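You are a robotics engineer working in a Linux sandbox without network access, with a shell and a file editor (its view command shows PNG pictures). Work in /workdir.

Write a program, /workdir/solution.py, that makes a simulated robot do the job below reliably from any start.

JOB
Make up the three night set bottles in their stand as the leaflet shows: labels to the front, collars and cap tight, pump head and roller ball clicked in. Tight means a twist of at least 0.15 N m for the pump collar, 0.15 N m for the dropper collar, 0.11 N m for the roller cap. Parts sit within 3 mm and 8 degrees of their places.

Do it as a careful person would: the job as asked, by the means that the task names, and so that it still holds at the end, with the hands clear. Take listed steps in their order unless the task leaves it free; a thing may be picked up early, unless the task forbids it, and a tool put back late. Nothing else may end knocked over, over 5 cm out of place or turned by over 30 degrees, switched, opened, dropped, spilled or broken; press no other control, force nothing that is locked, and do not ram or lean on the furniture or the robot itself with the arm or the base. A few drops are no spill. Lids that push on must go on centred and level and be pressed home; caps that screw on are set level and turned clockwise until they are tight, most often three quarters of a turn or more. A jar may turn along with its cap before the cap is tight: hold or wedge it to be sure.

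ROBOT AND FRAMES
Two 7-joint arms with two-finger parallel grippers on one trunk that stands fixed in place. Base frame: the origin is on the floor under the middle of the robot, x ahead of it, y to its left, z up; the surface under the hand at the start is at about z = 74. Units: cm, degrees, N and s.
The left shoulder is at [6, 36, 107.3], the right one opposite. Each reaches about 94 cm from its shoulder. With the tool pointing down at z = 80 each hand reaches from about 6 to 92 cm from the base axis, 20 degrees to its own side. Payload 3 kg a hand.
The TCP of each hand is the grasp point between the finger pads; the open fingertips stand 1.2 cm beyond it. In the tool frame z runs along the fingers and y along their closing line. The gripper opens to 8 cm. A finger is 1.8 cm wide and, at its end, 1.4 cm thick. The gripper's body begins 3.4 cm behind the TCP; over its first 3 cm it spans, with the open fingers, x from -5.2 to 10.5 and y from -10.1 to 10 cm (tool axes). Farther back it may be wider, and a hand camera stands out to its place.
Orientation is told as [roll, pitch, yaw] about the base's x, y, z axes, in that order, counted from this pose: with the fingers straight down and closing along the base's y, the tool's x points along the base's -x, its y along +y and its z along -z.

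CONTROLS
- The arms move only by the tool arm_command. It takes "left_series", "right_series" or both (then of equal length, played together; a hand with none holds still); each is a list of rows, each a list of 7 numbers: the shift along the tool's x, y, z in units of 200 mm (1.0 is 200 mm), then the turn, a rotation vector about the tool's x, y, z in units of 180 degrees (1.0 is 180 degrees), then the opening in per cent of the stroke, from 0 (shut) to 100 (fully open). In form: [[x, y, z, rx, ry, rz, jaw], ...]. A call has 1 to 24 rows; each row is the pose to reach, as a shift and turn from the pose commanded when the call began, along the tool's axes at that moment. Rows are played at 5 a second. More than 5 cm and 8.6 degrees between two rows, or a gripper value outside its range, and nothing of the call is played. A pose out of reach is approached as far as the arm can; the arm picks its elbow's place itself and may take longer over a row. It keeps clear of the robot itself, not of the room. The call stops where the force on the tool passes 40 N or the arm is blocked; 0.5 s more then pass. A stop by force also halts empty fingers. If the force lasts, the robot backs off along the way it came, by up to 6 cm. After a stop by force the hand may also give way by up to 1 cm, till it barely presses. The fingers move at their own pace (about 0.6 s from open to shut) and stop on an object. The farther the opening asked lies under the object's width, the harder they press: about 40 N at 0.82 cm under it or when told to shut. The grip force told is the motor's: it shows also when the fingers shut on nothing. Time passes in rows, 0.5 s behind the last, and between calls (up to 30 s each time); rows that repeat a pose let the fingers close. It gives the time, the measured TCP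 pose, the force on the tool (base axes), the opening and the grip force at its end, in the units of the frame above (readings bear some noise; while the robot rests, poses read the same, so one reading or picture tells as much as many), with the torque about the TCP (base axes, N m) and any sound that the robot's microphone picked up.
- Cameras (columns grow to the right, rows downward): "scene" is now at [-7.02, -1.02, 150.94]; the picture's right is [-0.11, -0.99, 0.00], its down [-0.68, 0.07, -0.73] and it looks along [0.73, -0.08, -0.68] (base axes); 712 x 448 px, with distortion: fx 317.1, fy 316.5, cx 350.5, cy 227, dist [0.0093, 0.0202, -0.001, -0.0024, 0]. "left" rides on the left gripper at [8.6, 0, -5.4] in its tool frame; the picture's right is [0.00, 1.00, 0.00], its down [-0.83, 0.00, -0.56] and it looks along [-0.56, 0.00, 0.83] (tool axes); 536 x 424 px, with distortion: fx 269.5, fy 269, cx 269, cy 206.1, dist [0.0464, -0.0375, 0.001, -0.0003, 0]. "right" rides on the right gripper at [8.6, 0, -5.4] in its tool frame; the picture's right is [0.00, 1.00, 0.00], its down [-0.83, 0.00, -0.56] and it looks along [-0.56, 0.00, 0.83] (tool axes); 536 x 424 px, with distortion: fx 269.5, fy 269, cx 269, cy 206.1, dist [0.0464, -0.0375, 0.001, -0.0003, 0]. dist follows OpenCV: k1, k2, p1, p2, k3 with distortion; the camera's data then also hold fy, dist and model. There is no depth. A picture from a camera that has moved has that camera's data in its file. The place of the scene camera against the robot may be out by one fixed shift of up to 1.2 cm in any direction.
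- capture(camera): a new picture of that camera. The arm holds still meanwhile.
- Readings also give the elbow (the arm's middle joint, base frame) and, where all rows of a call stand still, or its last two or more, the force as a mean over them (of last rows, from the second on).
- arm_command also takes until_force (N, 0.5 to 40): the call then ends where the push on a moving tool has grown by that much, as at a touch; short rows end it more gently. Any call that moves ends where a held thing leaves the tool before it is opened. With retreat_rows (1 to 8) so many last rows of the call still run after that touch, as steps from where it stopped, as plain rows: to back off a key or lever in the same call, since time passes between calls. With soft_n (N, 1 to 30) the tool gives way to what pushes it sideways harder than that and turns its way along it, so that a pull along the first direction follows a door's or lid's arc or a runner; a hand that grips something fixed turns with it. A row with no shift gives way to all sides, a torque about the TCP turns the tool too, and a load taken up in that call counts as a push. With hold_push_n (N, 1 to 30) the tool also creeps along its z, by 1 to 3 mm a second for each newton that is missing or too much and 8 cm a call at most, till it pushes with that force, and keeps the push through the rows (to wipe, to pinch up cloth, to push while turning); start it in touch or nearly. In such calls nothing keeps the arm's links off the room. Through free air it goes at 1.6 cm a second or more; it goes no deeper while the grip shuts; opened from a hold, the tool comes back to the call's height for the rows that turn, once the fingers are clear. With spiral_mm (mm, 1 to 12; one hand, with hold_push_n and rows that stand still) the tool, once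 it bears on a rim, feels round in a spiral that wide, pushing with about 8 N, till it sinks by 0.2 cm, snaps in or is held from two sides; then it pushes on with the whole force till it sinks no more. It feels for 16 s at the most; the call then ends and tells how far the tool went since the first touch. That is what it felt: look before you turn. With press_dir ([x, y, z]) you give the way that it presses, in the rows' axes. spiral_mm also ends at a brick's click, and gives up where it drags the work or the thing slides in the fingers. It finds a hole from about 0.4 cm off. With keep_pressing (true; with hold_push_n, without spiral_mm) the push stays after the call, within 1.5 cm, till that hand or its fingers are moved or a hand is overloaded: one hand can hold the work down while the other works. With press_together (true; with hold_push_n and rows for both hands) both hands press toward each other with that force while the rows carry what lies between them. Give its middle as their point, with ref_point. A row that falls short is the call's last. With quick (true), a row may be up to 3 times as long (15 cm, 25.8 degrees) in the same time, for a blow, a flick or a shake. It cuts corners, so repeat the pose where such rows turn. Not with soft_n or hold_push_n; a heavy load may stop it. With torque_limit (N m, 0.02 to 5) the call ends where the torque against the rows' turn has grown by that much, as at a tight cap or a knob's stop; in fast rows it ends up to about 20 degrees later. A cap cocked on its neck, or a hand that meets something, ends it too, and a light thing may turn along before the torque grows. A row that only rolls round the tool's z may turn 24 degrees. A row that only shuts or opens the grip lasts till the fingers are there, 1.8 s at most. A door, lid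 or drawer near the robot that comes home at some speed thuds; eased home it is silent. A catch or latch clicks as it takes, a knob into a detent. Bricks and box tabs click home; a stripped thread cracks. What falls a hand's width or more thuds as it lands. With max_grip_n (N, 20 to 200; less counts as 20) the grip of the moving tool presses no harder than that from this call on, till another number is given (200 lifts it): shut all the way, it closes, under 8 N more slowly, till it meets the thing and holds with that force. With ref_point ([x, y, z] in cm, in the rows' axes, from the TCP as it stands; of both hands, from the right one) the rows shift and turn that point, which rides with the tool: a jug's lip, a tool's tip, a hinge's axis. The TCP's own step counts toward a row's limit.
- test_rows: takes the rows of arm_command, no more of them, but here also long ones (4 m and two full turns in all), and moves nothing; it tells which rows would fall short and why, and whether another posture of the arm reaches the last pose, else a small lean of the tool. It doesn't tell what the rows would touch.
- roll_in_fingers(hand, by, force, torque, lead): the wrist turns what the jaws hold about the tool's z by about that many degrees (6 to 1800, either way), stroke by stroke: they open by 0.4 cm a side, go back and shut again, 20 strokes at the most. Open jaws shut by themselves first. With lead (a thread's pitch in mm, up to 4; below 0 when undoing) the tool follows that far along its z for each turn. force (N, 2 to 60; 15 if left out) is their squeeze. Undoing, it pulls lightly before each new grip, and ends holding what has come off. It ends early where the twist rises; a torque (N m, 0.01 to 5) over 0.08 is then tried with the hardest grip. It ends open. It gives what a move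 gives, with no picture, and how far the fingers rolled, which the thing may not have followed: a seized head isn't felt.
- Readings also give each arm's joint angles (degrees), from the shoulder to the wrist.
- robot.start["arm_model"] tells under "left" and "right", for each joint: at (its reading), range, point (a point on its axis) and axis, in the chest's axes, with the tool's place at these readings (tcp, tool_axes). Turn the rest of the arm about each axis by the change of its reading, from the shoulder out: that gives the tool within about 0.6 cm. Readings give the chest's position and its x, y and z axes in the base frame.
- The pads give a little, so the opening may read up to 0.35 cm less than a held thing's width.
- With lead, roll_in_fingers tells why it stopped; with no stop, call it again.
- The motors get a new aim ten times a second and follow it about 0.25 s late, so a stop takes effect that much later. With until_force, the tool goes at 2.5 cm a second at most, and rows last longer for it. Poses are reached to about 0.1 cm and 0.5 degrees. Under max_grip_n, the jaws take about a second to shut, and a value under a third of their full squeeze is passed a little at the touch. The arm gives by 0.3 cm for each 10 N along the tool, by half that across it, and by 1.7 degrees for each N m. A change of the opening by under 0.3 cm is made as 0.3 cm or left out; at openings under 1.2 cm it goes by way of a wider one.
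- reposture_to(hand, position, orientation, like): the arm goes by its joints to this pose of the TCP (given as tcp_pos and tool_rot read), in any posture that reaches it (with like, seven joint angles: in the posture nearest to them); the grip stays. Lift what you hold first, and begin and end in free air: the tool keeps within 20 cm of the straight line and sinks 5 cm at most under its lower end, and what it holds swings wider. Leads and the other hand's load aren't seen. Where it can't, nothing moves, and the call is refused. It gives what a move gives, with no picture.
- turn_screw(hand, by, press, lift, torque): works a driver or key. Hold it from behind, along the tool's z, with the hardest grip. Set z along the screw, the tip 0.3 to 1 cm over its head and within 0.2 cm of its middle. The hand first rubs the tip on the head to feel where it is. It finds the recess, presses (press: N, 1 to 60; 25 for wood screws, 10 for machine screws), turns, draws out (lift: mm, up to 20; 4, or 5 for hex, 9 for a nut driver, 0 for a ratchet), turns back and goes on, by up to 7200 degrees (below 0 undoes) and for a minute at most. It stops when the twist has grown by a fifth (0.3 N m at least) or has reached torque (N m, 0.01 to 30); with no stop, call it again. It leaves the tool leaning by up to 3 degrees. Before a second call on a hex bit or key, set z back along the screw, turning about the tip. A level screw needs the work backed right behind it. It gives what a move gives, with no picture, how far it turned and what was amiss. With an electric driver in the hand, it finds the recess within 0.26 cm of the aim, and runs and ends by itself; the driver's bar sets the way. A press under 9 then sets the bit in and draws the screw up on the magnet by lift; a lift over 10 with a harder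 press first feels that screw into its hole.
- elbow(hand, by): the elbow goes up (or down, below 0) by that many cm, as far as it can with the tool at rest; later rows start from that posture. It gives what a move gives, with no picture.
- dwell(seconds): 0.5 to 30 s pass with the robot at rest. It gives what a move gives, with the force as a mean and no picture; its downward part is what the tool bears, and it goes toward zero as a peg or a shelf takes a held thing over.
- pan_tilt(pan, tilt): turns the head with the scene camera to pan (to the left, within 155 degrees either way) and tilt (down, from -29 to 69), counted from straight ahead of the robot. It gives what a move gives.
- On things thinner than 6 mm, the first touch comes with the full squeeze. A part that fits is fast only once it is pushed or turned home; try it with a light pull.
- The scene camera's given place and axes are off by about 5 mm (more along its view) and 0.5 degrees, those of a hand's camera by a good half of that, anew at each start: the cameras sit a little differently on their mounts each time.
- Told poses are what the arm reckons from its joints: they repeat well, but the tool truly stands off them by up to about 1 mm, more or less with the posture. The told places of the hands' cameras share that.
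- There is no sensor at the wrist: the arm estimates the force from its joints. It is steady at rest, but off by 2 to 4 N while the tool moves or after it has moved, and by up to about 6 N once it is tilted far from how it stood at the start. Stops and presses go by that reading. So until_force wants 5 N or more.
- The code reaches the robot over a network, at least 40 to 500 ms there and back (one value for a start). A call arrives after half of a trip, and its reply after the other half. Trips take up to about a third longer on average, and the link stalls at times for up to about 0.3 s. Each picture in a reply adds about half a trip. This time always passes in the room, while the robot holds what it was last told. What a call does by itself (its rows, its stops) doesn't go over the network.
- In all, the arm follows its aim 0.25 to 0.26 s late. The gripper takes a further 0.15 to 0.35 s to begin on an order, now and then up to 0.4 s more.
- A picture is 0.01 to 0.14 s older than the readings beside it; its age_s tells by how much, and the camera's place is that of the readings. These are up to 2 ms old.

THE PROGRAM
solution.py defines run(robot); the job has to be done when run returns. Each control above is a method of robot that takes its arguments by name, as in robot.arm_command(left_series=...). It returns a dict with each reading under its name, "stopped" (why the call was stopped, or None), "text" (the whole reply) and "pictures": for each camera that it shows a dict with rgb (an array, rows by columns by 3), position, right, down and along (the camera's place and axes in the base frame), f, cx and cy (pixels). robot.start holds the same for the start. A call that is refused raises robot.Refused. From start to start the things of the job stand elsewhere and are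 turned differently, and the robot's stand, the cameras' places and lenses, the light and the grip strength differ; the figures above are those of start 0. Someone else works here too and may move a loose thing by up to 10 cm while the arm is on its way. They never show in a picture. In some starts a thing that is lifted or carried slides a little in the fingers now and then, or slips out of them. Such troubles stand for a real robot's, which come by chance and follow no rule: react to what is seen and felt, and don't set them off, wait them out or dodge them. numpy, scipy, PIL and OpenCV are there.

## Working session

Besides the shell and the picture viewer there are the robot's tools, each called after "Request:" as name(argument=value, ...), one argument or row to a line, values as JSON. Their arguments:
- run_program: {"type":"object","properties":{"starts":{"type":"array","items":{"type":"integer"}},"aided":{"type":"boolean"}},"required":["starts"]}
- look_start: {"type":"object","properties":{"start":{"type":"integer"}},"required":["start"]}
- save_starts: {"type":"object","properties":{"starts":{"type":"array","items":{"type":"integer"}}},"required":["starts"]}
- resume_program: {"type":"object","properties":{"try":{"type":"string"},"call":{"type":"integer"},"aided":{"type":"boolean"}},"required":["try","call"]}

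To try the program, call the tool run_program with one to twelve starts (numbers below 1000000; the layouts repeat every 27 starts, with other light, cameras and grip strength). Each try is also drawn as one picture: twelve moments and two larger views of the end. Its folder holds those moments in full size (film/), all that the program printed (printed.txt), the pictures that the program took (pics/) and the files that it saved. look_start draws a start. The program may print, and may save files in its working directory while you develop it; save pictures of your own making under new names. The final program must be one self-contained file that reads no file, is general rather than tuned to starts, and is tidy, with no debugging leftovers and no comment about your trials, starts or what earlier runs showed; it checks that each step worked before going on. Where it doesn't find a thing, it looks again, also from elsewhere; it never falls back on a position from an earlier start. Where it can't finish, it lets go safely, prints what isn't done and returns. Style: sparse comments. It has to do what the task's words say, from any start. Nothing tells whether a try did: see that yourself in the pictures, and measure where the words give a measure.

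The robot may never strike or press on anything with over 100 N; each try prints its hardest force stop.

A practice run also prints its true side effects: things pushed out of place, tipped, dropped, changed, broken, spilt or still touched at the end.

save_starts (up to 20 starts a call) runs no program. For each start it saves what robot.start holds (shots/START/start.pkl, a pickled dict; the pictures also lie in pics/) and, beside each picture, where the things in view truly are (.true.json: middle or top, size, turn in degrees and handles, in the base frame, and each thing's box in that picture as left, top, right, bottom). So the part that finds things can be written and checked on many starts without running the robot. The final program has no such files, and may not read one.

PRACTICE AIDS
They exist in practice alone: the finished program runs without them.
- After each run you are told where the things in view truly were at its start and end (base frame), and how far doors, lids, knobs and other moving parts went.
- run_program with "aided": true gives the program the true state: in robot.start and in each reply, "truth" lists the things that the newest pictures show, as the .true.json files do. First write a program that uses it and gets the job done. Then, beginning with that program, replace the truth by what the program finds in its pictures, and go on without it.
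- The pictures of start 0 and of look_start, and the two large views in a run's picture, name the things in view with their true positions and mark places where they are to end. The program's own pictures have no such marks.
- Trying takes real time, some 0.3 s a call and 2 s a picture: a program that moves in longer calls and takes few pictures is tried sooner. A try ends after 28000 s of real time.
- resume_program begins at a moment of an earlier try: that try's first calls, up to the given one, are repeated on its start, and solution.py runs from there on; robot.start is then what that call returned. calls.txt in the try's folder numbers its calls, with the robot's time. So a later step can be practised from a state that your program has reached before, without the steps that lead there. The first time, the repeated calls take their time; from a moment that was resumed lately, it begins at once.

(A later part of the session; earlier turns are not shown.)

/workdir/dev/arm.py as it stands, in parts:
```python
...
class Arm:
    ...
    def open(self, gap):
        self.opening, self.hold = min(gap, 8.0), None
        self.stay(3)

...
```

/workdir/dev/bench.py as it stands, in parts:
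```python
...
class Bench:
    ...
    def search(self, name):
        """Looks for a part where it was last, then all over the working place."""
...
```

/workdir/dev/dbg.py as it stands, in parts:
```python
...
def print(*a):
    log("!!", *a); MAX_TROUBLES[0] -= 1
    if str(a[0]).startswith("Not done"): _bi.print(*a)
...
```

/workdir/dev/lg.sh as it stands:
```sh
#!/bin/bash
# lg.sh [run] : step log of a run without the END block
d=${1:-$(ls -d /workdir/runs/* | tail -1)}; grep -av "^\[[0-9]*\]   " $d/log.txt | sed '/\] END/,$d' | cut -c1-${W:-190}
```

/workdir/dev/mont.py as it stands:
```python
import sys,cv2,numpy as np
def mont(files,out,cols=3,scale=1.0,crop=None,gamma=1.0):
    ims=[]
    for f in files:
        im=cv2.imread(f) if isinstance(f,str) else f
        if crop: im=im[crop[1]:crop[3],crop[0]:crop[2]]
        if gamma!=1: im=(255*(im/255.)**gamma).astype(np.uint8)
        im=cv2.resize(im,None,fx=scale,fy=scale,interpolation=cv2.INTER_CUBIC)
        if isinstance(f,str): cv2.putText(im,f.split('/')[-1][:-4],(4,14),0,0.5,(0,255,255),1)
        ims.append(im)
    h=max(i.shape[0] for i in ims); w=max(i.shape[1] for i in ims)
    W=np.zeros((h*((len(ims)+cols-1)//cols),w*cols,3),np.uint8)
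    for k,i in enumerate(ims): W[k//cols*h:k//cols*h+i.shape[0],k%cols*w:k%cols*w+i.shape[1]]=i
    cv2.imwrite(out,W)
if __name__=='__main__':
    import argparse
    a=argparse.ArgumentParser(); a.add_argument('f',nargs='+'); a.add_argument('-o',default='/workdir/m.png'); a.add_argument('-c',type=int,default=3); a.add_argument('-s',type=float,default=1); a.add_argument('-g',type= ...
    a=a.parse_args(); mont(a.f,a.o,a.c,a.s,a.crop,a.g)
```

View /workdir/runs/080_start9/film.png

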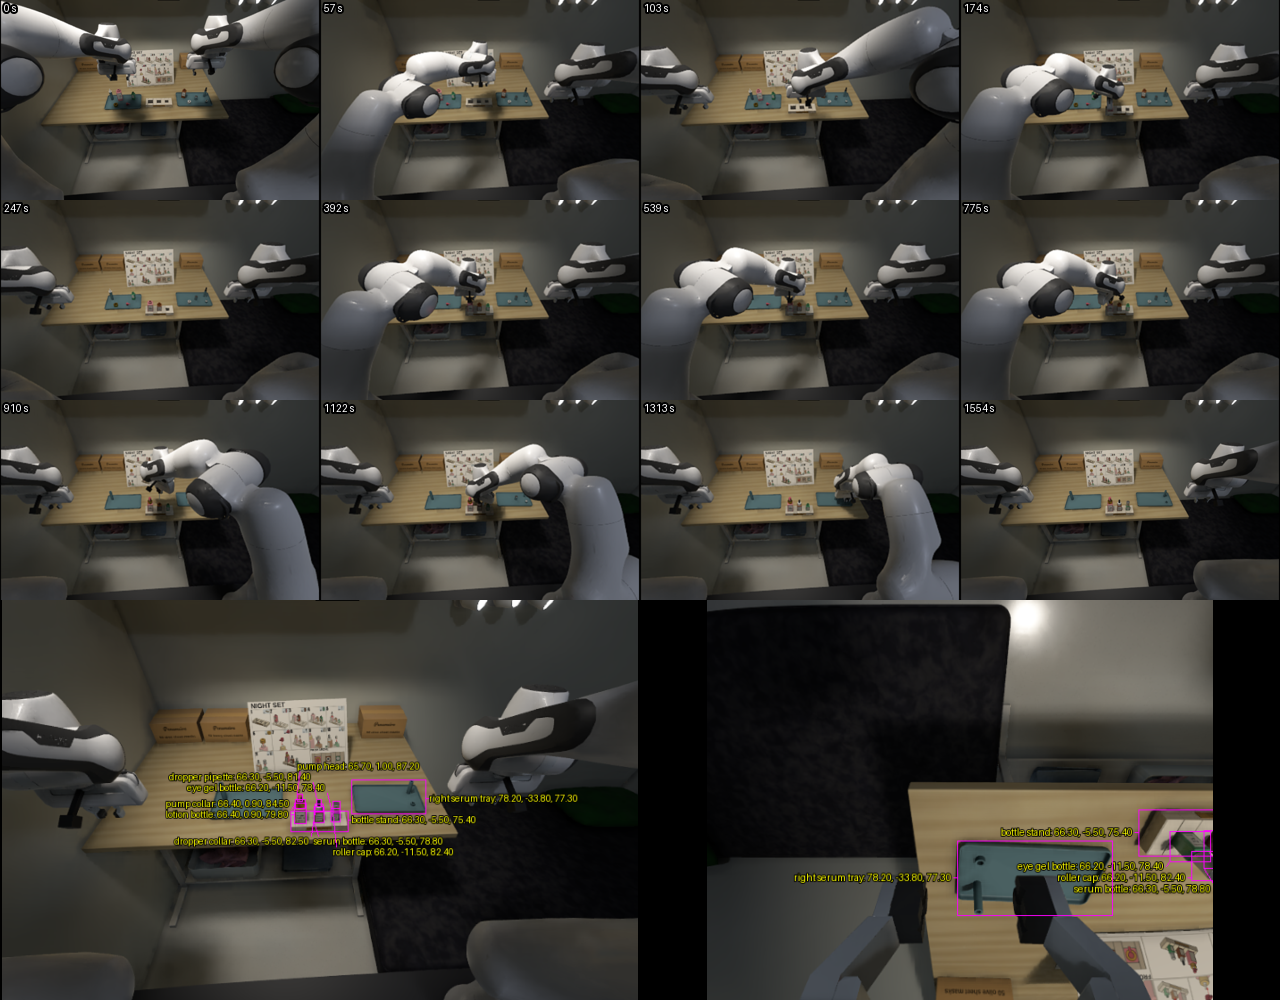

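```bash
cd /workdir; W=150 dev/lg.sh runs/080_start9 | awk '/^\[811\]/{f=1} f' | grep -v track_stand | head -50; grep -a "^\[70[3-9]\]   " runs/080_start9/log.txt | cut -c1-260
```

```text
[811] == fit_part roller ball
[815] -- inspect roller ball eye gel [ 66.18 -11.58  74.8 ] e[-0.02 -0.08  0.  ] eyaw 0.2 tilt 0.5/0 fit[0.73]
[819] -- measure roller ball [ 74.21 -43.04  75.58] e[ 0.01 -0.14  0.18] tilt 0.1/0 fit[0.72] like[0.33]
[821] -- still_there roller ball True fit[0.65]
[825] -- pick roller ball right yaw 0 pitch -0 gap 1.37
[828] -- check_load roller ball False [ 66.22 -11.53  85.8 ] e[ 0.02 -0.03  0.1 ] tilt 0.3/1 fit[0.47]
[828] -- still_there stand True fit[0.65]
[832] -- lower roller ball left 0.30 [0.03 0.02 0.3 ]
[832] == click_in roller ball
[839] -- inspect roller ball eye gel [ 66.14 -11.52  74.8 ] e[-0.06 -0.02 -0.  ] eyaw 0.5 tilt 0.4/0 | roller  [ 66.31 -11.38  82.21] e[0.11 0.12 0.21
[839] -- sits roller ball True miss [-0.01  0.    0.08] [ 66.16 -11.56  82.08] e[-0.04 -0.06  0.08] tilt 0.4/0 fit[0.64]
[839] == fit_part roller cap
[843] -- inspect roller cap eye gel [ 66.1  -11.58  74.8 ] e[-0.1  -0.08  0.  ] eyaw 0.9 tilt 1.1/0 | roller  [ 66.15 -11.63  82.09] e[-0.05 -0.13  0.
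[847] -- measure roller cap [ 78.18 -35.65  74.35] e[-0.02 -0.05 -0.05] tilt 0.0/0 fit[0.58] like[0.46]
[849] -- still_there roller cap True fit[0.64]
[855] -- pick roller cap right yaw -15 pitch 0 gap 2.34
[859] -- check_load roller cap False [ 66.16 -11.55  84.94] e[ 0.06 -0.05 -0.06] tilt 0.3/0 fit[0.8]
[859] -- still_there stand True fit[0.66]
[865] -- lower roller cap left 0.72 [0.02 0.06 0.72]
[867] == screw roller cap
[872] -- inspect roller cap eye gel [ 66.23 -11.59  74.79] e[ 0.03  0.01 -0.01] eyaw 0.4 tilt 1.3/0 | roller  [ 66.22 -11.65  82.1 ] e[ 0.02 -0.05  0.
[881] -- stroke roller cap (150, 11, 0.25) 135 False Tz 0.19 
[882] -- thread_left roller cap 0.71 true [66.2, -11.5, 83.0] y-167.0 t0 stand -91.0 fit[0.83]
[891] -- stroke roller cap (150, 11, 0.25) 135 False Tz 0.08 
[892] -- thread_left roller cap 0.71 true [66.2, -11.5, 82.9] y59.0 t0 stand -91.0 fit[0.29]
[900] -- stroke roller cap (150, 11, 0.25) 135 False Tz 0.12 
[901] -- thread_left roller cap 0.48 true [66.2, -11.6, 82.8] y-77.0 t0 stand -91.0 fit[0.83]
[910] -- stroke roller cap (150, 11, 0.25) 135 False Tz 0.14 
[911] -- thread_left roller cap 0.46 true [66.2, -11.5, 82.7] y149.0 t0 stand -91.0 fit[0.33]
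[921] -- stroke roller cap (150, 11, 0.25) 135 False Tz 0.16 
[922] -- thread_left roller cap 0.25 true [66.3, -11.6, 82.6] y13.0 t0 stand -91.0 fit[0.87]
[930] -- stroke roller cap (150, 11, 0.25) 135 False Tz 0.06 
[931] -- thread_left roller cap 0.14 true [66.2, -11.5, 82.5] y-122.0 t0 stand -91.0 fit[0.79]
[939] -- stroke roller cap (150, 11, 0.25) 93 True Tz 0.13 
[940] -- thread_left roller cap 0.11 true [66.2, -11.5, 82.4] y146.0 t0 stand -91.0 fit[0.67]
[947] -- stroke roller cap (150, 11, 0.25) 2 True Tz 0.09 
[948] -- thread_left roller cap 0.20 true [66.2, -11.5, 82.4] y149.0 t0 stand -91.0 fit[0.63]
[703]   1176s r arm_2  p[ 66.13 -11.54  84.29] r[0.3, 0.2, 43.9] F[-1.8, 0.6, -0.6] Tz0.13 g1.39/34.7
[704]   1180s r arm_16 {'until_force': 6} p[ 66.24 -11.58  83.31] r[0.2, 0.2, 43.9] F[0.1, 1.1, -1.7] Tz0.17 g1.39/35.8 stopped in row 16 (right hand): the force on the tool changed by as much as was asked; the commanded pose now lies on the row's line, as far
[705]   1184s r arm_24 {'until_force': 22} p[ 66.26 -11.59  83.19] r[0.2, -0.2, 43.9] F[0.0, 1.2, 0.5] Tz0.16 g1.39/35.3 stopped in row 14 (right hand): the force on the tool changed by as much as was asked; the commanded pose now lies on the row's line, as fa
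[706]   1188s r arm_24 {'until_force': 30} p[ 66.29 -11.62  83.19] r[0.6, -0.4, 43.9] F[-1.1, 1.5, 3.6] Tz0.17 g1.39/35.4 stopped in row 17 (right hand): the force on the tool changed by as much as was asked; the commanded pose now lies on the row's line, as f
[707]   1193s r arm_24 {'until_force': 38} p[ 66.42 -11.53  83.22] r[0.5, -0.4, 44.0] F[-0.9, -0.2, 6.7] Tz0.14 g1.39/34.9 stops so far: 1, the hardest at 41 N stopped in row 21 (right hand): the force on the tool passed its limit at 41 N (the readings are fro
[708]   1194s r arm_1  p[ 66.4  -11.54  83.35] r[0.4, -0.4, 44.0] F[0.4, 0.3, 0.0] Tz0.12 g1.39/34.7 stops so far: 1, the hardest at 41 N
[709]   1200s r arm_24 {'until_force': 40} p[ 66.75 -11.37  83.3 ] r[0.5, -1.0, 44.1] F[-2.4, -1.3, 4.3] Tz0.05 g1.4/35.4 stops so far: 2, the hardest at 41 N stopped in row 24 (right hand): the force on the tool passed its limit at 40 N (the readings are from
```

```bash
cd /workdir; for s in 3 16 24; do echo start $s; W=150 dev/lg.sh runs/080_start$s | awk '/start_thread/{f=1} f' | grep -v "track_stand\|inspect" | python3 -c "
import sys,re
out=[]
for l in sys.stdin:
    m=re.search(r'let_slip_in (\S+) (\S+)(.*?)(\d\d\.\d) y(\S+) t(\d+) \| (\S+) y(\S+) t(\d+)',l)
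    if m: out.append(f'\n{m[1]}{m[2][0]}{m[3].strip()}:{m[4][1:]}t{m[6]}y{float(m[8]):.0f}'.strip()); continue
    m=re.search(r'feel_collar (\S+)',l)
    if m: out[-1:]=[(out[-1] if out else '')+f'/{m[1]}']; continue
    out.append('<'+l.strip()[:70]+'>')
print(' '.join(out)[:4200])
"; done
```

```text
start 3
<[202] == start_thread> <[214] -- stroke pump collar (90, 11, 0.5) 90 False Tz -0.05>/1.48 7.90F:5.4t1y-118/1.46 7.53F:5.4t2y-143/1.50 7.76F:5.2t0y-143/1.46 7.39F:5.4t2y-143/1.46 7.62F:5.4t2y-136/1.45 7.85F:5.4t5y-145/1.47 7.48F:5.4t2y-144/1.48 7.71F:5.4t1y-144/1.48 7.34F:5.4t2y-142/1.50 7.57F:5.4t2y-144/1.48 7.80F:5.4t2y-139/1.47 7.43F:5.4t2y-139/1.44 7.66F:5.4t5y-126/1.49 7.89F:5.4t2y-108/1.49 7.52F:5.4t2y-96/1.49 7.75F:5.4t0y-98/1.47 7.38F:5.5t5y-96/1.66 7.61F:5.2t0y-92/1.47 7.84F:5.4t2y-94/1.50 7.47F:5.4t6y-78/1.62 7.70F:5.4t2y-76/1.48 7.33F:5.4t2y-77/1.51 7.56F:5.2t0y-76/1.45 7.79F:5.4t2y-71/1.49 7.42F:5.4t1y-72/1.48 7.65F:5.4t5y-76/1.48 7.88F:5.4t2y-57/1.48 7.51F:5.4t2y-53/1.49 7.74F:5.4t2y-51/1.47 7.37F:5.4t1y-51/1.47 7.60F:5.4t2y-52/1.48 7.83F:5.4t2y-58/1.49 7.46F:5.4t4y-52/1.48 7.69F:5.4t2y-50/1.50 7.32F:5.4t2y-50/1.51 7.55F:5.4t5y-33/1.46 7.78F:5.4t2y-26/1.46 7.41F:5.4t5y-31/1.48 7.64F:5.4t2y-32/1.47 7.87F:5.4t2y-28/1.47 7.50F:5.4t2y-29/1.47 7.73F:5.2t0y-29/1.46 7.36F:5.4t1y-33/1.46 7.59F:5.2t0y-34/1.47 7.82F:5.4t2y-33/1.50 7.45F:5.4t2y-26/1.49 7.68F:5.4t2y-24/1.49 7.31F:5.4t2y-26/1.47 7.54F:5.4t2y-25/1.49 7.77F:5.4t2y-24/1.50 7.40F:5.4t2y-26/1.46 7.63F:5.4t5y-27/1.45 7.86F:5.4t2y-29/1.46 7.49F:5.4t2y-30/1.47 7.72F:5.4t2y-31/1.51 7.35F:5.4t2y-38/1.50 7.58F:5.2t0y-34/1.46 7.81F:5.4t4y-28/1.48 7.44F:5.4t6y-48/1.67 7.67F:5.4t2y-43/1.52 7.90F:5.4t2y-37/1.46 7.53F:5.2t0y-33/1.46 7.76F:5.2t0y-31/1.49 7.39F:5.2t0y-31/1.47 7.62F:5.4t2y-32/1.51 7.85F:5.4t2y-33/1.49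 7.48F:5.2t0y-30/1.45 7.71F:5.4t1y-28/1.48 7.34F:5.4t6y-23/1.57 7.57F:5.5t6y32/1.63 <[1443] !! the pump collar doesn't find its thread> <[1443] == let_go> <[1443] == fit_part pump collar> <[1443] == start_thread>/1.44 7.90F:5.4t2y41/1.46 7.53F:5.4t2y41/1.49 7.76F:5.4t0y42/1.47 7.39F:5.4t2y42/1.50 7.62F:5.4t2y43/1.47 7.85F:5.4t2y42/1.47 7.48F:5.4t2y40/1.49 7.71F:5.4t5y28/1.63 7.34F:5.4t2y23/1.47 7.57F:5.4t5y37/1.66 7.80F:5.4t5y37/1.51 7.43F:5.4t1y36/1.48 7.66F:5.2t0y36/1.46 7.89F:5.4t2y36/1.48 7.52F:5.4t5y36/1.49 7.75F:5.4t1y63/1.50 7.38F:5.4t5y59/1.48 7.61F:5.4t2y57/1.48 7.84F:5.4t2y59/1.47 7.47F:5.4t4y59/1.49 7.70F:5.4t2y60/1.49 7.33F:5.4t2y61/1.47 7.56F:5.4t6y57/1.64 7.79F:5.4t5y64/1.47 7.42F:5.4t1y59/1.48 7.65F:5.4t4y58/1.46 7.88F:5.4t2y55/1.48 7.51F:5.4t6y60/1.49 7.74F:5.4t1y35/1.47 7.37F:5.4t1y36/1.49 7.60F:5.4t2y34/1.52 7.83F:5.4t5y42/1.46 7.46F:5.4t2y56/1.51 7.69F:5.4t5y52/1.66 7.32F:5.4t1y55/1.50 7.55F:5.4t2y54/1.51 7.78F:5.5t6y81/1.66 7.41F:5.4t2y85/1.48 7.64F:5.4t2y88/1.51 7.87F:5.4t2y81/1.49 7.50F:5.4t2y80/1.48 7.73F:5.4t2y100/1.49 7.36F:5.4t0y107/1.45 7.59F:5.4t2y109/1.50 7.82F:5.5t6y118/1.51 7.45F:5.4t2y109/1.49 7.68F:5.4t2y119/1.50 7.31F:5.4t1y123/1.47 7.54F:5.4t5y136/1.46 <[2260] ABORTED>
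start 16
<[207] == start_thread> <[219] -- stroke pump collar (90, 11, 0.5) 90 False Tz 0.03>/1.57 7.90F:5.4t2y-96/1.52 7.53F:5.4t2y-64/1.55 7.76F:5.4t1y-43/1.54 7.39F:5.4t1y-43/1.53 7.62F:5.4t5y-43/1.70 7.85F:5.4t0y-55/1.52 7.48F:5.4t2y-41/1.53 7.71F:5.4t2y-42/1.55 7.34F:5.4t4y-57/1.55 7.57F:5.4t4y-67/1.55 7.80F:5.4t5y-73/1.52 7.43F:5.4t5y-72/1.51 7.66F:5.4t4y-58/1.54 7.89F:5.4t2y-66/1.54 7.52F:5.4t2y-64/1.53 7.75F:5.4t1y-67/1.53 7.38F:5.4t2y-65/1.56 7.61F:5.4t2y-66/1.52 7.84F:5.4t6y-86/1.76 7.47F:5.4t2y-88/1.54 7.70F:5.4t1y-90/1.52 7.33F:5.4t5y-100/1.51 7.56F:5.4t2y-95/1.56 7.79F:5.4t2y-87/1.53 7.42F:5.4t1y-88/1.52 7.65F:5.4t2y-84/1.53 7.88F:5.4t5y-92/1.56 7.51F:5.4t2y-86/1.51 7.74F:5.4t2y-87/1.53 7.37F:5.4t2y-89/1.53 7.60F:5.4t2y-88/1.56 7.83F:5.4t1y-88/1.52 7.46F:5.4t4y-82/1.53 7.69F:5.2t0y-91/1.54 7.32F:5.4t2y-88/1.53 7.55F:5.4t2y-131/1.53 7.78F:5.4t2y-123/1.55 7.41F:5.4t1y-121/1.54 7.64F:5.4t2y-118/1.54 7.87F:5.4t2y-119/1.56 7.50F:5.4t5y-115/1.56 7.73F:5.4t2y-118/1.54 7.36F:5.4t2y-110/1.54 7.59F:5.4t2y-111/1.54 7.82F:5.4t1y-111/1.53 7.45F:5.4t6y-110/1.71 7.68F:5.2t0y-107/1.52 7.31F:5.4t1y-113/1.52 7.54F:5.4t2y-111/1.53 7.77F:5.4t1y-107/1.51 7.40F:5.4t1y-88/1.52 7.63F:5.4t2y-91/1.53 7.86F:5.4t2y-89/1.52 7.49F:5.4t5y-66/1.69 7.72F:5.4t0y-69/1.54 7.35F:5.4t6y-51/1.67 7.58F:5.4t6y-37/1.72 7.81F:5.4t2y-29/1.53 7.44F:5.5t7y-18/1.71 7.67F:5.4t2y-19/1.55 7.90F:5.4t2y-20/1.56 7.53F:5.4t6y-17/1.75 7.76F:5.4t2y-20/1.53 7.39F:5.4t4y-24/1.65 7.62F:5.4t5y-22/1.55 7.85F:5.4t2y-21/1.52 7.48F:5.4t1y-22/1.52 7.71F:5.4t6y-46/1.53 7.34F:5.4t2y-65/1.51 7.57F:5.4t2y-70/1.55 <[1396] !! the pump collar doesn't find its thread> <[1396] == let_go> <[1396] == fit_part pump collar> <[1396] == start_thread>/1.53 7.90F:5.4t2y-63/1.53 7.53F:5.4t2y-65/1.52 7.76F:5.4t4y-67/1.55 7.39F:5.4t2y-66/1.55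 7.62F:5.4t2y-64/1.53 7.85F:5.4t5y-62/1.55 7.48F:5.4t2y-88/1.54 7.71F:5.4t4y-91/1.53 7.34F:5.4t2y-87/1.51 7.57F:5.4t1y-87/1.53 7.80F:5.4t5y-92/1.53 7.43F:5.4t5y-88/1.69 7.66F:5.2t0y-89/1.52 7.89F:5.4t2y-90/1.54 7.52F:5.4t2y-90/1.54 7.75F:5.4t2y-89/1.53 7.38F:5.4t2y-93/1.53 7.61F:5.4t5y-81/1.77 <[1695] == level_collar> <[1699] !! the left arm was stopped: stopped in row 6 (left hand): the > <[1699] == let_go> <[1699] == fit_part pump collar> <[1699] == start_thread>/2.32 <[1711] -- FAILED let_slip_in {'fit': [0.53]}> <[1711] !! the grip missed the pump stem> <[1711] == let_go> <[1713] == fit_part pump collar> <[1713] == start_thread>/2.11 7.90F:1.5t5y-90/2.34 <[1735] == level_collar> <[1738] !! the left arm was stopped: stopped in row 4 (left hand): the > <[1738] == let_go> <[1738] == fit_part pump collar> <[1738] == start_thread>/{} <[1740] !! the left arm doesn't get to its place> <[1740] == let_go> <[1741] == fit_part pump collar> <[1741] == start_thread>/{} <[1742] !! the left arm doesn't get to its place> <[1742] == let_go> <[1743] !! Not done: pump collar, pump head, pipette, dropper collar, r> <[1744] ABORTED>
start 24
<[239] == start_thread> <[251] -- stroke pump collar (90, 11, 0.5) 90 False Tz -0.17>/1.51 7.90F:5.4t2y-92/1.55 7.53F:5.4t2y-90/1.52 7.76F:5.5t5y-66/1.66 7.39F:5.4t2y-64/1.54 7.62F:5.4t5y-96/1.51 7.85F:5.4t6y-93/1.68 7.48F:5.2t0y-94/1.52 7.71F:5.4t2y-93/1.51 7.34F:5.4t2y-92/1.51 7.57F:5.4t2y-90/1.52 7.80F:5.4t2y-89/1.51 7.43F:5.4t1y-91/1.50 7.66F:5.4t5y-93/1.54 7.89F:5.4t2y-88/1.53 7.52F:5.4t2y-92/1.52 7.75F:5.4t2y-74/1.53 7.38F:5.4t2y-73/1.52 7.61F:5.2t0y-75/1.52 7.84F:5.4t2y-76/1.53 7.47F:5.4t6y-72/1.67 7.70F:5.2t0y-72/1.50 7.33F:5.4t2y-73/1.52 7.56F:5.2t0y-73/1.51 7.79F:5.2t0y-73/1.52 7.42F:5.4t1y-73/1.55 7.65F:5.4t2y-66/1.53 7.88F:5.4t1y-69/1.51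 7.51F:5.4t5y-53/1.51 7.74F:5.4t5y-46/1.52 7.37F:5.4t0y-48/1.50 7.60F:5.4t2y-46/1.51 7.83F:5.4t3y-19/1.52 7.46F:5.4t2y46/1.54 7.69F:5.2t0y40/1.51 7.32F:5.2t0y40/1.51 7.55F:5.2t0y37/1.53 7.78F:5.4t2y42/1.53 7.41F:5.4t2y65/1.53 7.64F:5.4t1y67/1.50 7.87F:5.4t2y63/1.51 7.50F:5.4t1y61/1.50 7.73F:5.4t2y62/1.52 7.36F:5.4t1y74/1.51 7.59F:5.4t1y76/1.54 7.82F:5.4t1y69/1.52 7.45F:5.4t2y70/1.54 7.68F:5.4t2y68/1.50 7.31F:5.4t1y63/1.51 7.54F:5.4t2y62/1.52 7.77F:5.4t0y72/1.52 7.40F:5.4t2y68/1.53 7.63F:5.4t1y67/1.54 7.86F:5.4t2y67/1.53 7.49F:5.4t5y62/1.69 7.72F:5.4t1y74/1.53 7.35F:5.4t5y90/1.53 7.58F:5.2t0y89/1.51 7.81F:5.5t5y71/1.70 7.44F:5.4t1y67/1.48 7.67F:5.4t1y68/1.53 7.90F:5.4t5y74/1.54 7.53F:5.2t0y81/1.41 <[1335] -- stroke pump collar (120, 11, 0.8) 120 False Tz -0.11>/1.51 7.76F:5.4t5y99/1.55 7.39F:5.2t0y105/1.54 7.62F:5.4t1y107/1.52 7.85F:5.2t0y111/1.52 7.48F:5.7t4y67/1.51 7.71F:5.4t2y69/1.53 7.34F:5.5t6y67/1.73 <[1457] == level_collar>/1.55 7.57F:5.4t4y67/1.52 <[1496] !! the pump collar doesn't find its thread> <[1496] == let_go> <[1496] == fit_part pump collar> <[1496] == start_thread>/1.53 7.90F:5.4t2y66/1.53 7.53F:5.4t2y68/1.52 7.76F:5.4t2y63/1.54 7.39F:5.4t6y45/1.54 7.62F:5.4t6y43/1.55 7.85F:5.4t0y41/1.51 7.48F:5.4t2y39/1.53 7.71F:5.4t2y40/1.53 7.34F:5.2t0y41/1.51 7.57F:5.4t1y42/1.49 7.80F:5.4t2y41/1.52 7.43F:5.5t5y44/1.69 7.66F:5.2t0y43/1.51 7.89F:5.4t2y45/1.51 7.52F:5.4t4y43/1.66 7.75F:5.4t2y46/1.53 7.38F:5.4t2y46/1.52 7.61F:5.4t2y90/1.53 7.84F:5.4t0y89/1.51 7.47F:5.4t1y89/1.52 7.70F:5.4t2y84/1.55 7.33F:5.4t2y89/1.54 7.56F:5.4t5y94/1.55 7.79F:5.4t4y108/1.54 7.42F:5.4t1y106/1.51 7.65F:5.4t1y111/1.51 7.88F:5.4t1y85/1.52 7.51F:5.4t6y103/1.71 <[1975] == level_collar>/1.53 7.74F:5.4t2y108/1.52 7.37F:5.4t1y110/1.50 7.60F:5.4t2y113/1.55 7.83F:5.4t2y114/1.52 7.46F:5.4t2y112/1.50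 7.69F:5.4t2y113/1.55 7.32F:5.4t2y112/1.55 <[2130] ABORTED>
```

```bash
cd /workdir
awk '/^\[168[5-9]\]|^\[169[0-9]\]|^\[17[0-4][0-9]\]/' runs/080_start16/log.txt | cut -c1-230 | grep -v "capture" | head -70
```

```text
[1685]   2210s l arm_2  p[70.07  7.53 95.23] r[-0.2, 0.0, 1.9] F[1.4, -3.0, -2.1] Tz-0.08 g1.12/18.8
[1686]   2211s l arm_2  p[69.96  7.54 95.2 ] r[-0.2, 0.0, 1.9] F[0.1, -2.8, -0.4] Tz-0.05 g1.12/17.9
[1687]   2212s l arm_2  p[70.04  7.49 95.2 ] r[-0.2, 0.0, 1.9] F[-0.5, -1.2, 0.2] Tz-0.08 g1.12/18.7
[1688]   2213s l arm_3  p[70.04  7.48 95.2 ] r[-0.2, 0.0, 1.9] F[-0.6, -1.2, 0.1] Tz-0.12 g1.91/0.0
[1689] -- let_slip_in 7.61 False  85.4 y-152.0 t5 | 83.1 y-81.0 t3 | 79.8 y-88.0 t0 fit[0.89]
[1690]   2215s l arm_5  p[70.01  7.57 89.02] r[0.3, 0.0, 2.0] F[1.4, -1.7, -0.1] Tz0.09 g1.91/0.0
[1691]   2216s l arm_2  p[70.01  7.54 88.22] r[0.3, 0.1, 2.0] F[1.3, -2.2, 0.3] Tz0.05 g1.91/0.1
[1692]   2219s l arm_21 {'until_force': 6} p[70.06  7.44 87.66] r[0.1, 0.1, 1.9] F[1.5, -2.8, 0.9] Tz0.03 g1.91/0.6 stopped in row 9 (left hand): the force on the tool changed by as much as was asked; the commanded pose now lies o
[1693]   2221s l arm_6  p[69.96  7.5  87.67] r[0.1, 0.0, 1.9] F[1.7, -3.7, 1.8] Tz-0.01 g1.94/1.4
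[1694]   2222s l arm_1  p[69.94  7.52 88.09] r[0.2, 0.1, 2.0] F[0.1, -3.4, -1.7] Tz0.04 g1.94/0.9
[1695] -- feel_collar 1.77 loose 1.5652894483577908 86.5 y-151.0 t19 | 83.9 y-87.0 t4 | 79.8 y-88.0 t1
[1695] == level_collar
[1696]   2224s l arm_1  p[69.98  7.57 89.06] r[0.2, 0.1, 2.0] F[1.6, -2.7, -0.8] Tz0.04 g5.0/0.1
[1697]   2226s l arm_8  p[70.    7.54 90.27] r[0.0, 0.0, -43.2] F[1.3, -2.9, -1.7] Tz-0.07 g5.04/0.1
[1698]   2228s l arm_6 {'until_force': 10} p[70.01  7.49 87.43] r[0.0, 0.0, -43.0] F[0.5, -2.9, -0.4] Tz-0.11 g5.0/0.0 stopped in row 6 (left hand): the force on the tool changed by as much as was asked; the commanded pose now lie
[1699]   2229s l arm_3  p[70.01  7.49 87.44] r[0.0, -0.1, -43.1] F[0.6, -2.5, -0.6] Tz-0.12 g5.0/0.1
[1699] !! the left arm was stopped: stopped in row 6 (left hand): the force on the tool changed by as much as was asked; the commanded pose now lies on the row's line, as far along as the tool got
[1699] == let_go
[1699] == fit_part pump collar
[1699] == start_thread
[1700]   2231s l arm_1  p[69.97  7.6  89.37] r[0.0, -0.1, -43.0] F[2.2, -2.1, -2.6] Tz-0.03 g5.04/0.0
[1701]   2233s l arm_8  p[70.04  7.49 91.21] r[0.0, 0.0, 2.2] F[2.5, -2.1, -2.1] Tz0.22 g5.04/0.1
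[1702]   2235s l arm_2  p[70.02  7.57 89.01] r[0.0, -0.1, 1.6] F[0.1, -3.4, -1.2] Tz0.11 g2.38/4.4
[1703]   2236s l arm_2  p[70.    7.58 88.27] r[0.0, -0.1, 1.6] F[2.1, -2.6, -1.2] Tz0.14 g2.38/17.0
[1704]   2238s l arm_21 {'until_force': 6} p[70.06  7.46 88.17] r[-0.2, -0.4, 1.6] F[1.4, -3.8, 0.0] Tz0.08 g2.38/16.9 stopped in row 6 (left hand): the force on the tool changed by as much as was asked; the commanded pose now lie
[1705]   2240s l arm_6  p[69.98  7.55 88.22] r[-0.2, 0.0, 1.6] F[3.5, -4.1, -0.8] Tz0.11 g2.38/17.0
[1706]   2241s l arm_1  p[69.99  7.57 88.57] r[-0.1, 0.1, 1.6] F[1.8, -2.7, -2.8] Tz0.07 g2.38/16.8
[1707] -- feel_collar 2.32 loose 1.5652894483577908 87.2 y-149.0 t5 | 83.1 y-89.0 t1 | 79.8 y-88.0 t0
[1709]   2243s l arm_2  p[70.04  7.55 87.85] r[-0.1, 0.0, 1.6] F[2.3, -0.8, 0.7] Tz0.14 g2.38/17.4
[1710]   2244s l arm_2  p[69.99  7.5  87.76] r[-0.1, -0.1, 1.6] F[3.3, -0.9, 3.2] Tz0.17 g2.38/17.7
[1711]   2245s l arm_4 {'max_grip_n': 20} p[69.99  7.51 87.73] r[-0.1, -0.1, 1.6] F[3.3, -0.9, 3.1] Tz0.17 g2.38/17.5
[1711] -- FAILED let_slip_in {'fit': [0.53]}
[1711] !! the grip missed the pump stem
[1711] == let_go
[1712]   2248s l arm_3  p[69.99  7.51 87.78] r[-0.1, 0.1, 1.6] F[2.1, -1.9, -0.3] Tz0.16 g3.38/0.1
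[1713]   2249s l arm_3  p[69.95  7.45 90.47] r[-0.1, 0.1, 1.6] F[0.1, -3.4, -2.1] Tz0.0 g3.38/0.0
[1713] == fit_part pump collar
[1713] == start_thread
[1714]   2251s l arm_1  p[70.02  7.53 89.03] r[0.4, -0.3, 2.1] F[-0.7, -2.1, -1.8] Tz-0.12 g2.38/19.3
[1715]   2252s l arm_2  p[70.03  7.61 88.21] r[-0.4, 0.1, 2.0] F[1.6, -2.6, -1.1] Tz-0.07 g2.38/16.7
[1716]   2253s l arm_2  p[69.96  7.49 88.24] r[-0.4, 0.1, 2.0] F[1.7, 0.1, 0.5] Tz-0.07 g2.38/17.4
[1717]   2255s l arm_21 {'until_force': 6} p[70.04  7.49 88.02] r[-0.4, 0.0, 2.0] F[1.9, -1.2, 1.6] Tz-0.16 g2.38/16.7 stopped in row 9 (left hand): the force on the tool changed by as much as was asked; the commanded pose now lie
[1718]   2257s l arm_6  p[70.04  7.5  88.01] r[-0.4, 0.0, 2.0] F[2.0, -1.3, 1.4] Tz-0.15 g2.38/17.1
[1719]   2258s l arm_1  p[69.97  7.55 88.43] r[-0.4, 0.1, 2.0] F[0.0, -1.3, -1.0] Tz-0.16 g2.38/16.8
[1720] -- feel_collar 2.11 loose 1.5652894483577908 87.1 y-149.0 t4 | 83.1 y-90.0 t2 | 79.8 y-88.0 t0
[1722]   2260s l arm_2  p[69.97  7.5  91.45] r[-0.4, 0.1, 2.0] F[0.2, -0.9, -2.8] Tz-0.02 g2.38/17.5
[1723]   2263s l arm_11  p[70.88  6.44 92.94] r[-0.2, 0.2, -55.7] F[0.0, -1.1, -1.6] Tz0.01 g2.38/16.9
[1725]   2266s l arm_12  p[71.41  7.75 92.91] r[0.2, 0.0, 8.1] F[-0.1, -2.8, -0.6] Tz0.06 g2.38/17.2
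[1726] -- track_stand True [70.3   1.48 73.98] e[ 0.1   0.08 -0.02] eyaw -0.4 tilt 0.0/0 fit[0.7]
[1726] -- inspect pump collar lotion  [70.03  7.87 74.87] e[0.03 0.07 0.07] eyaw -0.3 tilt 0.6/0 | pump st [70.34  7.71 85.8 ] e[ 0.24 -0.09  0.1 ] tilt 1.3/2 | pump co [70.33  7.73 84.59] e[-0.97 -0.37 -6.11] tilt 0.8/5 fit[0.75,
[1727] -- let_slip_in 7.90 False  91.5 y-142.0 t5 | 83.1 y-90.0 t2 | 79.8 y-88.0 t0 fit[0.29]
[1728]   2268s l arm_2  p[70.15  7.9  91.14] r[0.1, 0.0, 1.8] F[1.7, -2.8, 0.0] Tz0.07 g2.38/17.3
[1729]   2269s l arm_2  p[70.15  7.74 89.05] r[-0.4, -0.4, 1.9] F[0.5, -3.5, -1.1] Tz0.01 g2.38/17.4
[1730]   2270s l arm_2  p[70.15  7.9  88.29] r[0.1, 0.1, 1.4] F[-0.5, -3.2, 1.4] Tz0.03 g2.38/17.0
[1731]   2272s l arm_2  p[70.14  7.8  88.26] r[0.1, 0.1, 1.4] F[0.4, -3.3, 1.0] Tz0.04 g2.38/16.6
[1732]   2273s l arm_21 {'until_force': 6} p[70.18  7.76 88.22] r[0.2, 0.2, 1.4] F[0.5, -3.9, -0.4] Tz-0.01 g2.38/17.1 stopped in row 5 (left hand): the force on the tool changed by as much as was asked; the commanded pose now lie
[1733]   2275s l arm_6  p[70.19  7.86 88.24] r[0.2, 0.2, 1.4] F[0.2, -3.7, -0.8] Tz-0.07 g2.38/16.5
[1734]   2276s l arm_1  p[70.1   7.87 88.7 ] r[0.2, 0.2, 1.4] F[1.9, -2.7, -1.5] Tz-0.11 g2.38/16.7
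[1735] -- feel_collar 2.34 loose 1.5652894483577908 87.4 y-149.0 t4 | 83.1 y-92.0 t1 | 79.8 y-88.0 t0
[1735] == level_collar
[1736]   2279s l arm_8  p[70.16  7.84 90.3 ] r[0.0, 0.0, -43.4] F[-0.4, -3.0, -2.0] Tz0.02 g5.0/0.0
[1737]   2280s l arm_6 {'until_force': 10} p[70.19  7.78 89.47] r[0.1, -0.3, -43.2] F[-1.5, -3.3, -1.0] Tz0.06 g5.0/0.2 stopped in row 4 (left hand): the force on the tool changed by as much as was asked; the commanded pose now li
[1738]   2282s l arm_3  p[70.2   7.77 89.5 ] r[0.1, -0.3, -43.2] F[-1.4, -3.2, -1.3] Tz0.07 g5.0/0.1
[1738] !! the left arm was stopped: stopped in row 4 (left hand): the force on the tool changed by as much as was asked; the commanded pose now lies on the row's line, as far along as the tool got
[1738] == let_go
[1738] == fit_part pump collar
[1738] == start_thread
[1739]   2284s l arm_8  p[70.11  7.89 91.13] r[-0.1, 0.1, 1.7] F[0.0, -2.1, -3.6] Tz-0.14 g5.0/0.2
[1740]   2286s l arm_2  p[70.27  7.73 89.94] r[0.0, -0.1, 1.7] F[-1.4, -0.5, 13.4] Tz0.01 g2.41/19.5
[1740] -- FAILED feel_collar {}
```

```bash
cd /workdir; cat dev/tr.py dev/lv.py; python3 dev/tr.py runs/080_start16 1680 1745 "pump stem" "pump collar" "lotion bottle" 2>&1 | cut -c1-200 | head -30
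```

```text
import sys, glob, pickle
run, lo, hi = sys.argv[1], int(sys.argv[2]), int(sys.argv[3]); names = sys.argv[4:]
for f in sorted(glob.glob(f"/workdir/runs/{run}/v*.pkl")):
    n = int(f[-8:-4])
    if lo <= n <= hi:
        r = pickle.load(open(f, "rb"))[1]; t = r.get("truth") or []
        t = t if isinstance(t, list) else t["things"]
        print(n, *[f"{x['name'][:8]} {x['centre']} {x['foot_top_z']} y{x['yaw']} t{x.get('tilt')} |" for x in t if any(k in x["name"] for k in names)])
import sys,pickle,glob,numpy as np,cv2
from mont import mont
def loadv(run,n):
    p,st,side,mount,eye=pickle.load(open(f'{run}/v{n:04d}.pkl','rb')); p['rgb']=cv2.imdecode(p['rgb'],1); return p,st,side,mount,eye
if __name__=='__main__':
    import argparse
    a=argparse.ArgumentParser(); a.add_argument('run'); a.add_argument('n',nargs='+',type=int); a.add_argument('-c',type=int,default=4); a.add_argument('-s',type=float,default=1.5); a.add_argument('-g',type=float,default=.65); a.add_argument('--crop',type=int,nargs=4,default=[130,40,410,330]); a.add_argument('-o',default='/workdir/m.png')
    a=a.parse_args(); run=sorted(glob.glob('/workdir/runs/'+a.run+'*'))[0]; ims=[]
    for n in a.n:
        im=cv2.rotate(loadv(run,n)[0]['rgb'][...,::-1],cv2.ROTATE_180)[a.crop[1]:a.crop[3],a.crop[0]:a.crop[2]].copy(); cv2.putText(im,str(n),(3,12),0,.4,(0,255,255)); ims.append(im)
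    mont(ims,a.o,a.c,a.s,gamma=a.g)
```

```bash
cd /workdir; python3 dev/tr.py 080_start16 1680 1745 "pump stem" "pump collar" "lotion" 2>&1 | cut -c1-250 | head -30;  awk '/^\[174[0-9]\]/' runs/080_start16/log.txt | cut -c1-330; tail -16 runs/080_start16/log.txt; ls runs/080_start16/film
```

```text
1683 lotion b [69.9, 7.5, 79.8] [74.8, 84.8] y-88.0 t0 | pump ste [70.0, 7.5, 84.5] [79.3, 89.7] y-93.0 t1 | pump col [69.9, 7.5, 86.8] [85.8, 87.7] y-173.0 t1 |
1689 lotion b [70.0, 7.6, 79.8] [74.8, 84.8] y-88.0 t0 | pump ste [70.1, 7.6, 83.1] [77.9, 88.4] y-81.0 t3 | pump col [70.1, 7.7, 85.4] [84.4, 86.5] y-152.0 t5 |
1695 lotion b [70.0, 8.0, 79.8] [74.8, 84.9] y-88.0 t1 | pump ste [69.9, 7.9, 83.9] [78.6, 89.2] y-87.0 t4 | pump col [69.8, 7.9, 86.5] [84.9, 88.1] y-151.0 t19 |
1707 lotion b [70.0, 7.8, 79.8] [74.8, 84.8] y-88.0 t0 | pump ste [70.1, 7.8, 83.1] [77.9, 88.3] y-89.0 t1 | pump col [69.9, 7.9, 87.2] [86.1, 88.3] y-149.0 t5 |
1708 lotion b [70.0, 7.8, 79.8] [74.8, 84.8] y-88.0 t0 | pump ste [70.1, 7.8, 83.1] [77.9, 88.3] y-89.0 t1 | pump col [69.9, 7.9, 87.2] [86.1, 88.3] y-149.0 t5 |
1720 lotion b [70.0, 7.8, 79.8] [74.8, 84.8] y-88.0 t0 | pump ste [70.1, 7.8, 83.1] [77.9, 88.4] y-90.0 t2 | pump col [69.9, 7.9, 87.1] [86.0, 88.1] y-149.0 t4 |
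1721 lotion b [70.0, 7.8, 79.8] [74.8, 84.8] y-88.0 t0 | pump ste [70.1, 7.8, 83.1] [77.9, 88.4] y-90.0 t2 | pump col [69.9, 7.9, 87.1] [86.0, 88.1] y-149.0 t4 |
1724 lotion b [70.0, 7.8, 79.8] [74.8, 84.8] y-88.0 t0 | pump ste [70.1, 7.8, 83.1] [77.9, 88.4] y-90.0 t2 | pump col [71.1, 6.7, 91.6] [90.5, 92.6] y154.0 t5 |
1726 lotion b [70.0, 7.8, 79.8] [74.8, 84.8] y-88.0 t0 | pump ste [70.1, 7.8, 83.1] [77.9, 88.4] y-90.0 t2 | pump col [71.3, 8.1, 91.6] [90.5, 92.6] y-142.0 t5 |
1727 lotion b [70.0, 7.8, 79.8] [74.8, 84.8] y-88.0 t0 | pump ste [70.1, 7.8, 83.1] [77.9, 88.4] y-90.0 t2 | pump col [71.3, 8.1, 91.5] [90.5, 92.6] y-142.0 t5 |
1735 lotion b [70.0, 7.9, 79.8] [74.8, 84.8] y-88.0 t0 | pump ste [70.1, 7.9, 83.1] [77.9, 88.3] y-92.0 t1 | pump col [70.0, 8.2, 87.4] [86.3, 88.5] y-149.0 t4 |
[1740]   2286s l arm_2  p[70.27  7.73 89.94] r[0.0, -0.1, 1.7] F[-1.4, -0.5, 13.4] Tz0.01 g2.41/19.5
[1740] -- FAILED feel_collar {}
[1740] !! the left arm doesn't get to its place
[1740] == let_go
[1741]   2287s l arm_2  p[70.17  7.75 89.84] r[0.4, 0.2, 1.7] F[-0.2, -0.8, 5.6] Tz0.06 g2.41/17.8
[1741] == fit_part pump collar
[1741] == start_thread
[1742]   2289s l arm_1  p[70.26  7.81 89.74] r[-0.5, -0.5, 1.7] F[-0.7, -0.4, 13.0] Tz0.06 g2.41/17.8
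[1742] -- FAILED feel_collar {}
[1742] !! the left arm doesn't get to its place
[1742] == let_go
[1743]   2290s l arm_2  p[70.21  7.82 89.69] r[-0.2, -0.2, 1.7] F[-0.1, -0.5, 4.0] Tz0.02 g2.41/17.4
[1743] !! Not done: pump collar, pump head, pipette, dropper collar, roller ball, roller cap
[1744] ABORTED
[1744] END 
[1744] ABORTED
[1744] END 
  stand [70.2, 1.4, 75.4] y-88.0 t0 
  lotion bottle [70.1, 7.6, 79.9] y-88.0 t3 
  serum bottle [70.2, 1.4, 78.8] y-88.0 t0 
  eye gel bottle [70.4, -4.5, 78.4] y-88.0 t0 
  pump stem [70.3, 7.4, 82.4] y-88.0 t6 
  pipette [78.7, -36.9, 79.2] y-83.0 t0 
  pump collar [70.1, 8.1, 88.4] y-149.0 t1 
  pump head [69.2, 22.8, 75.3] y-20.0 t0 
  dropper collar [69.6, -24.4, 75.3] y-83.0 t0 
  roller ball [71.8, -37.7, 75.7] y-83.0 t0 
  roller cap [74.3, -29.8, 76.0] y-83.0 t0 
  left tray [73.0, 26.5, 78.2] y-90.0 t0 
  right tray [74.1, -27.9, 77.3] y-83.0 t0 
  night set leaflet [103.1, -2.4, 87.3] y-89.0 t0
00_0s.png
01_54s.png
02_134s.png
03_216s.png
04_340s.png
05_524s.png
06_796s.png
07_983s.png
08_1210s.png
09_1489s.png
10_2029s.png
11_2290s.png
```

```bash
cd /workdir; python3 -c "
from PIL import Image
im=Image.open('runs/080_start16/film.png'); print(im.size)
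im.crop((640,600,1280,1000)).resize((1280,800),Image.LANCZOS).save('m.png')"; ls runs/080_start16 | grep -v "^v" ; ls runs/080_start16/pics | tail -3; tail -8 runs/080_start16/calls.txt | cut -c1-400
```

```text
(1280, 1000)
calls.txt
film
film.png
log.txt
pics
printed.txt
solution.py
995_left.png
996_left.json
996_left.png
1736 2278.7 s arm_command
1737 2280.3 s arm_command
1738 2281.6 s arm_command
1739 2284.4 s arm_command
1740 2286.1 s arm_command
1741 2287.2 s arm_command
1742 2288.7 s arm_command
1743 2289.8 s arm_command
```

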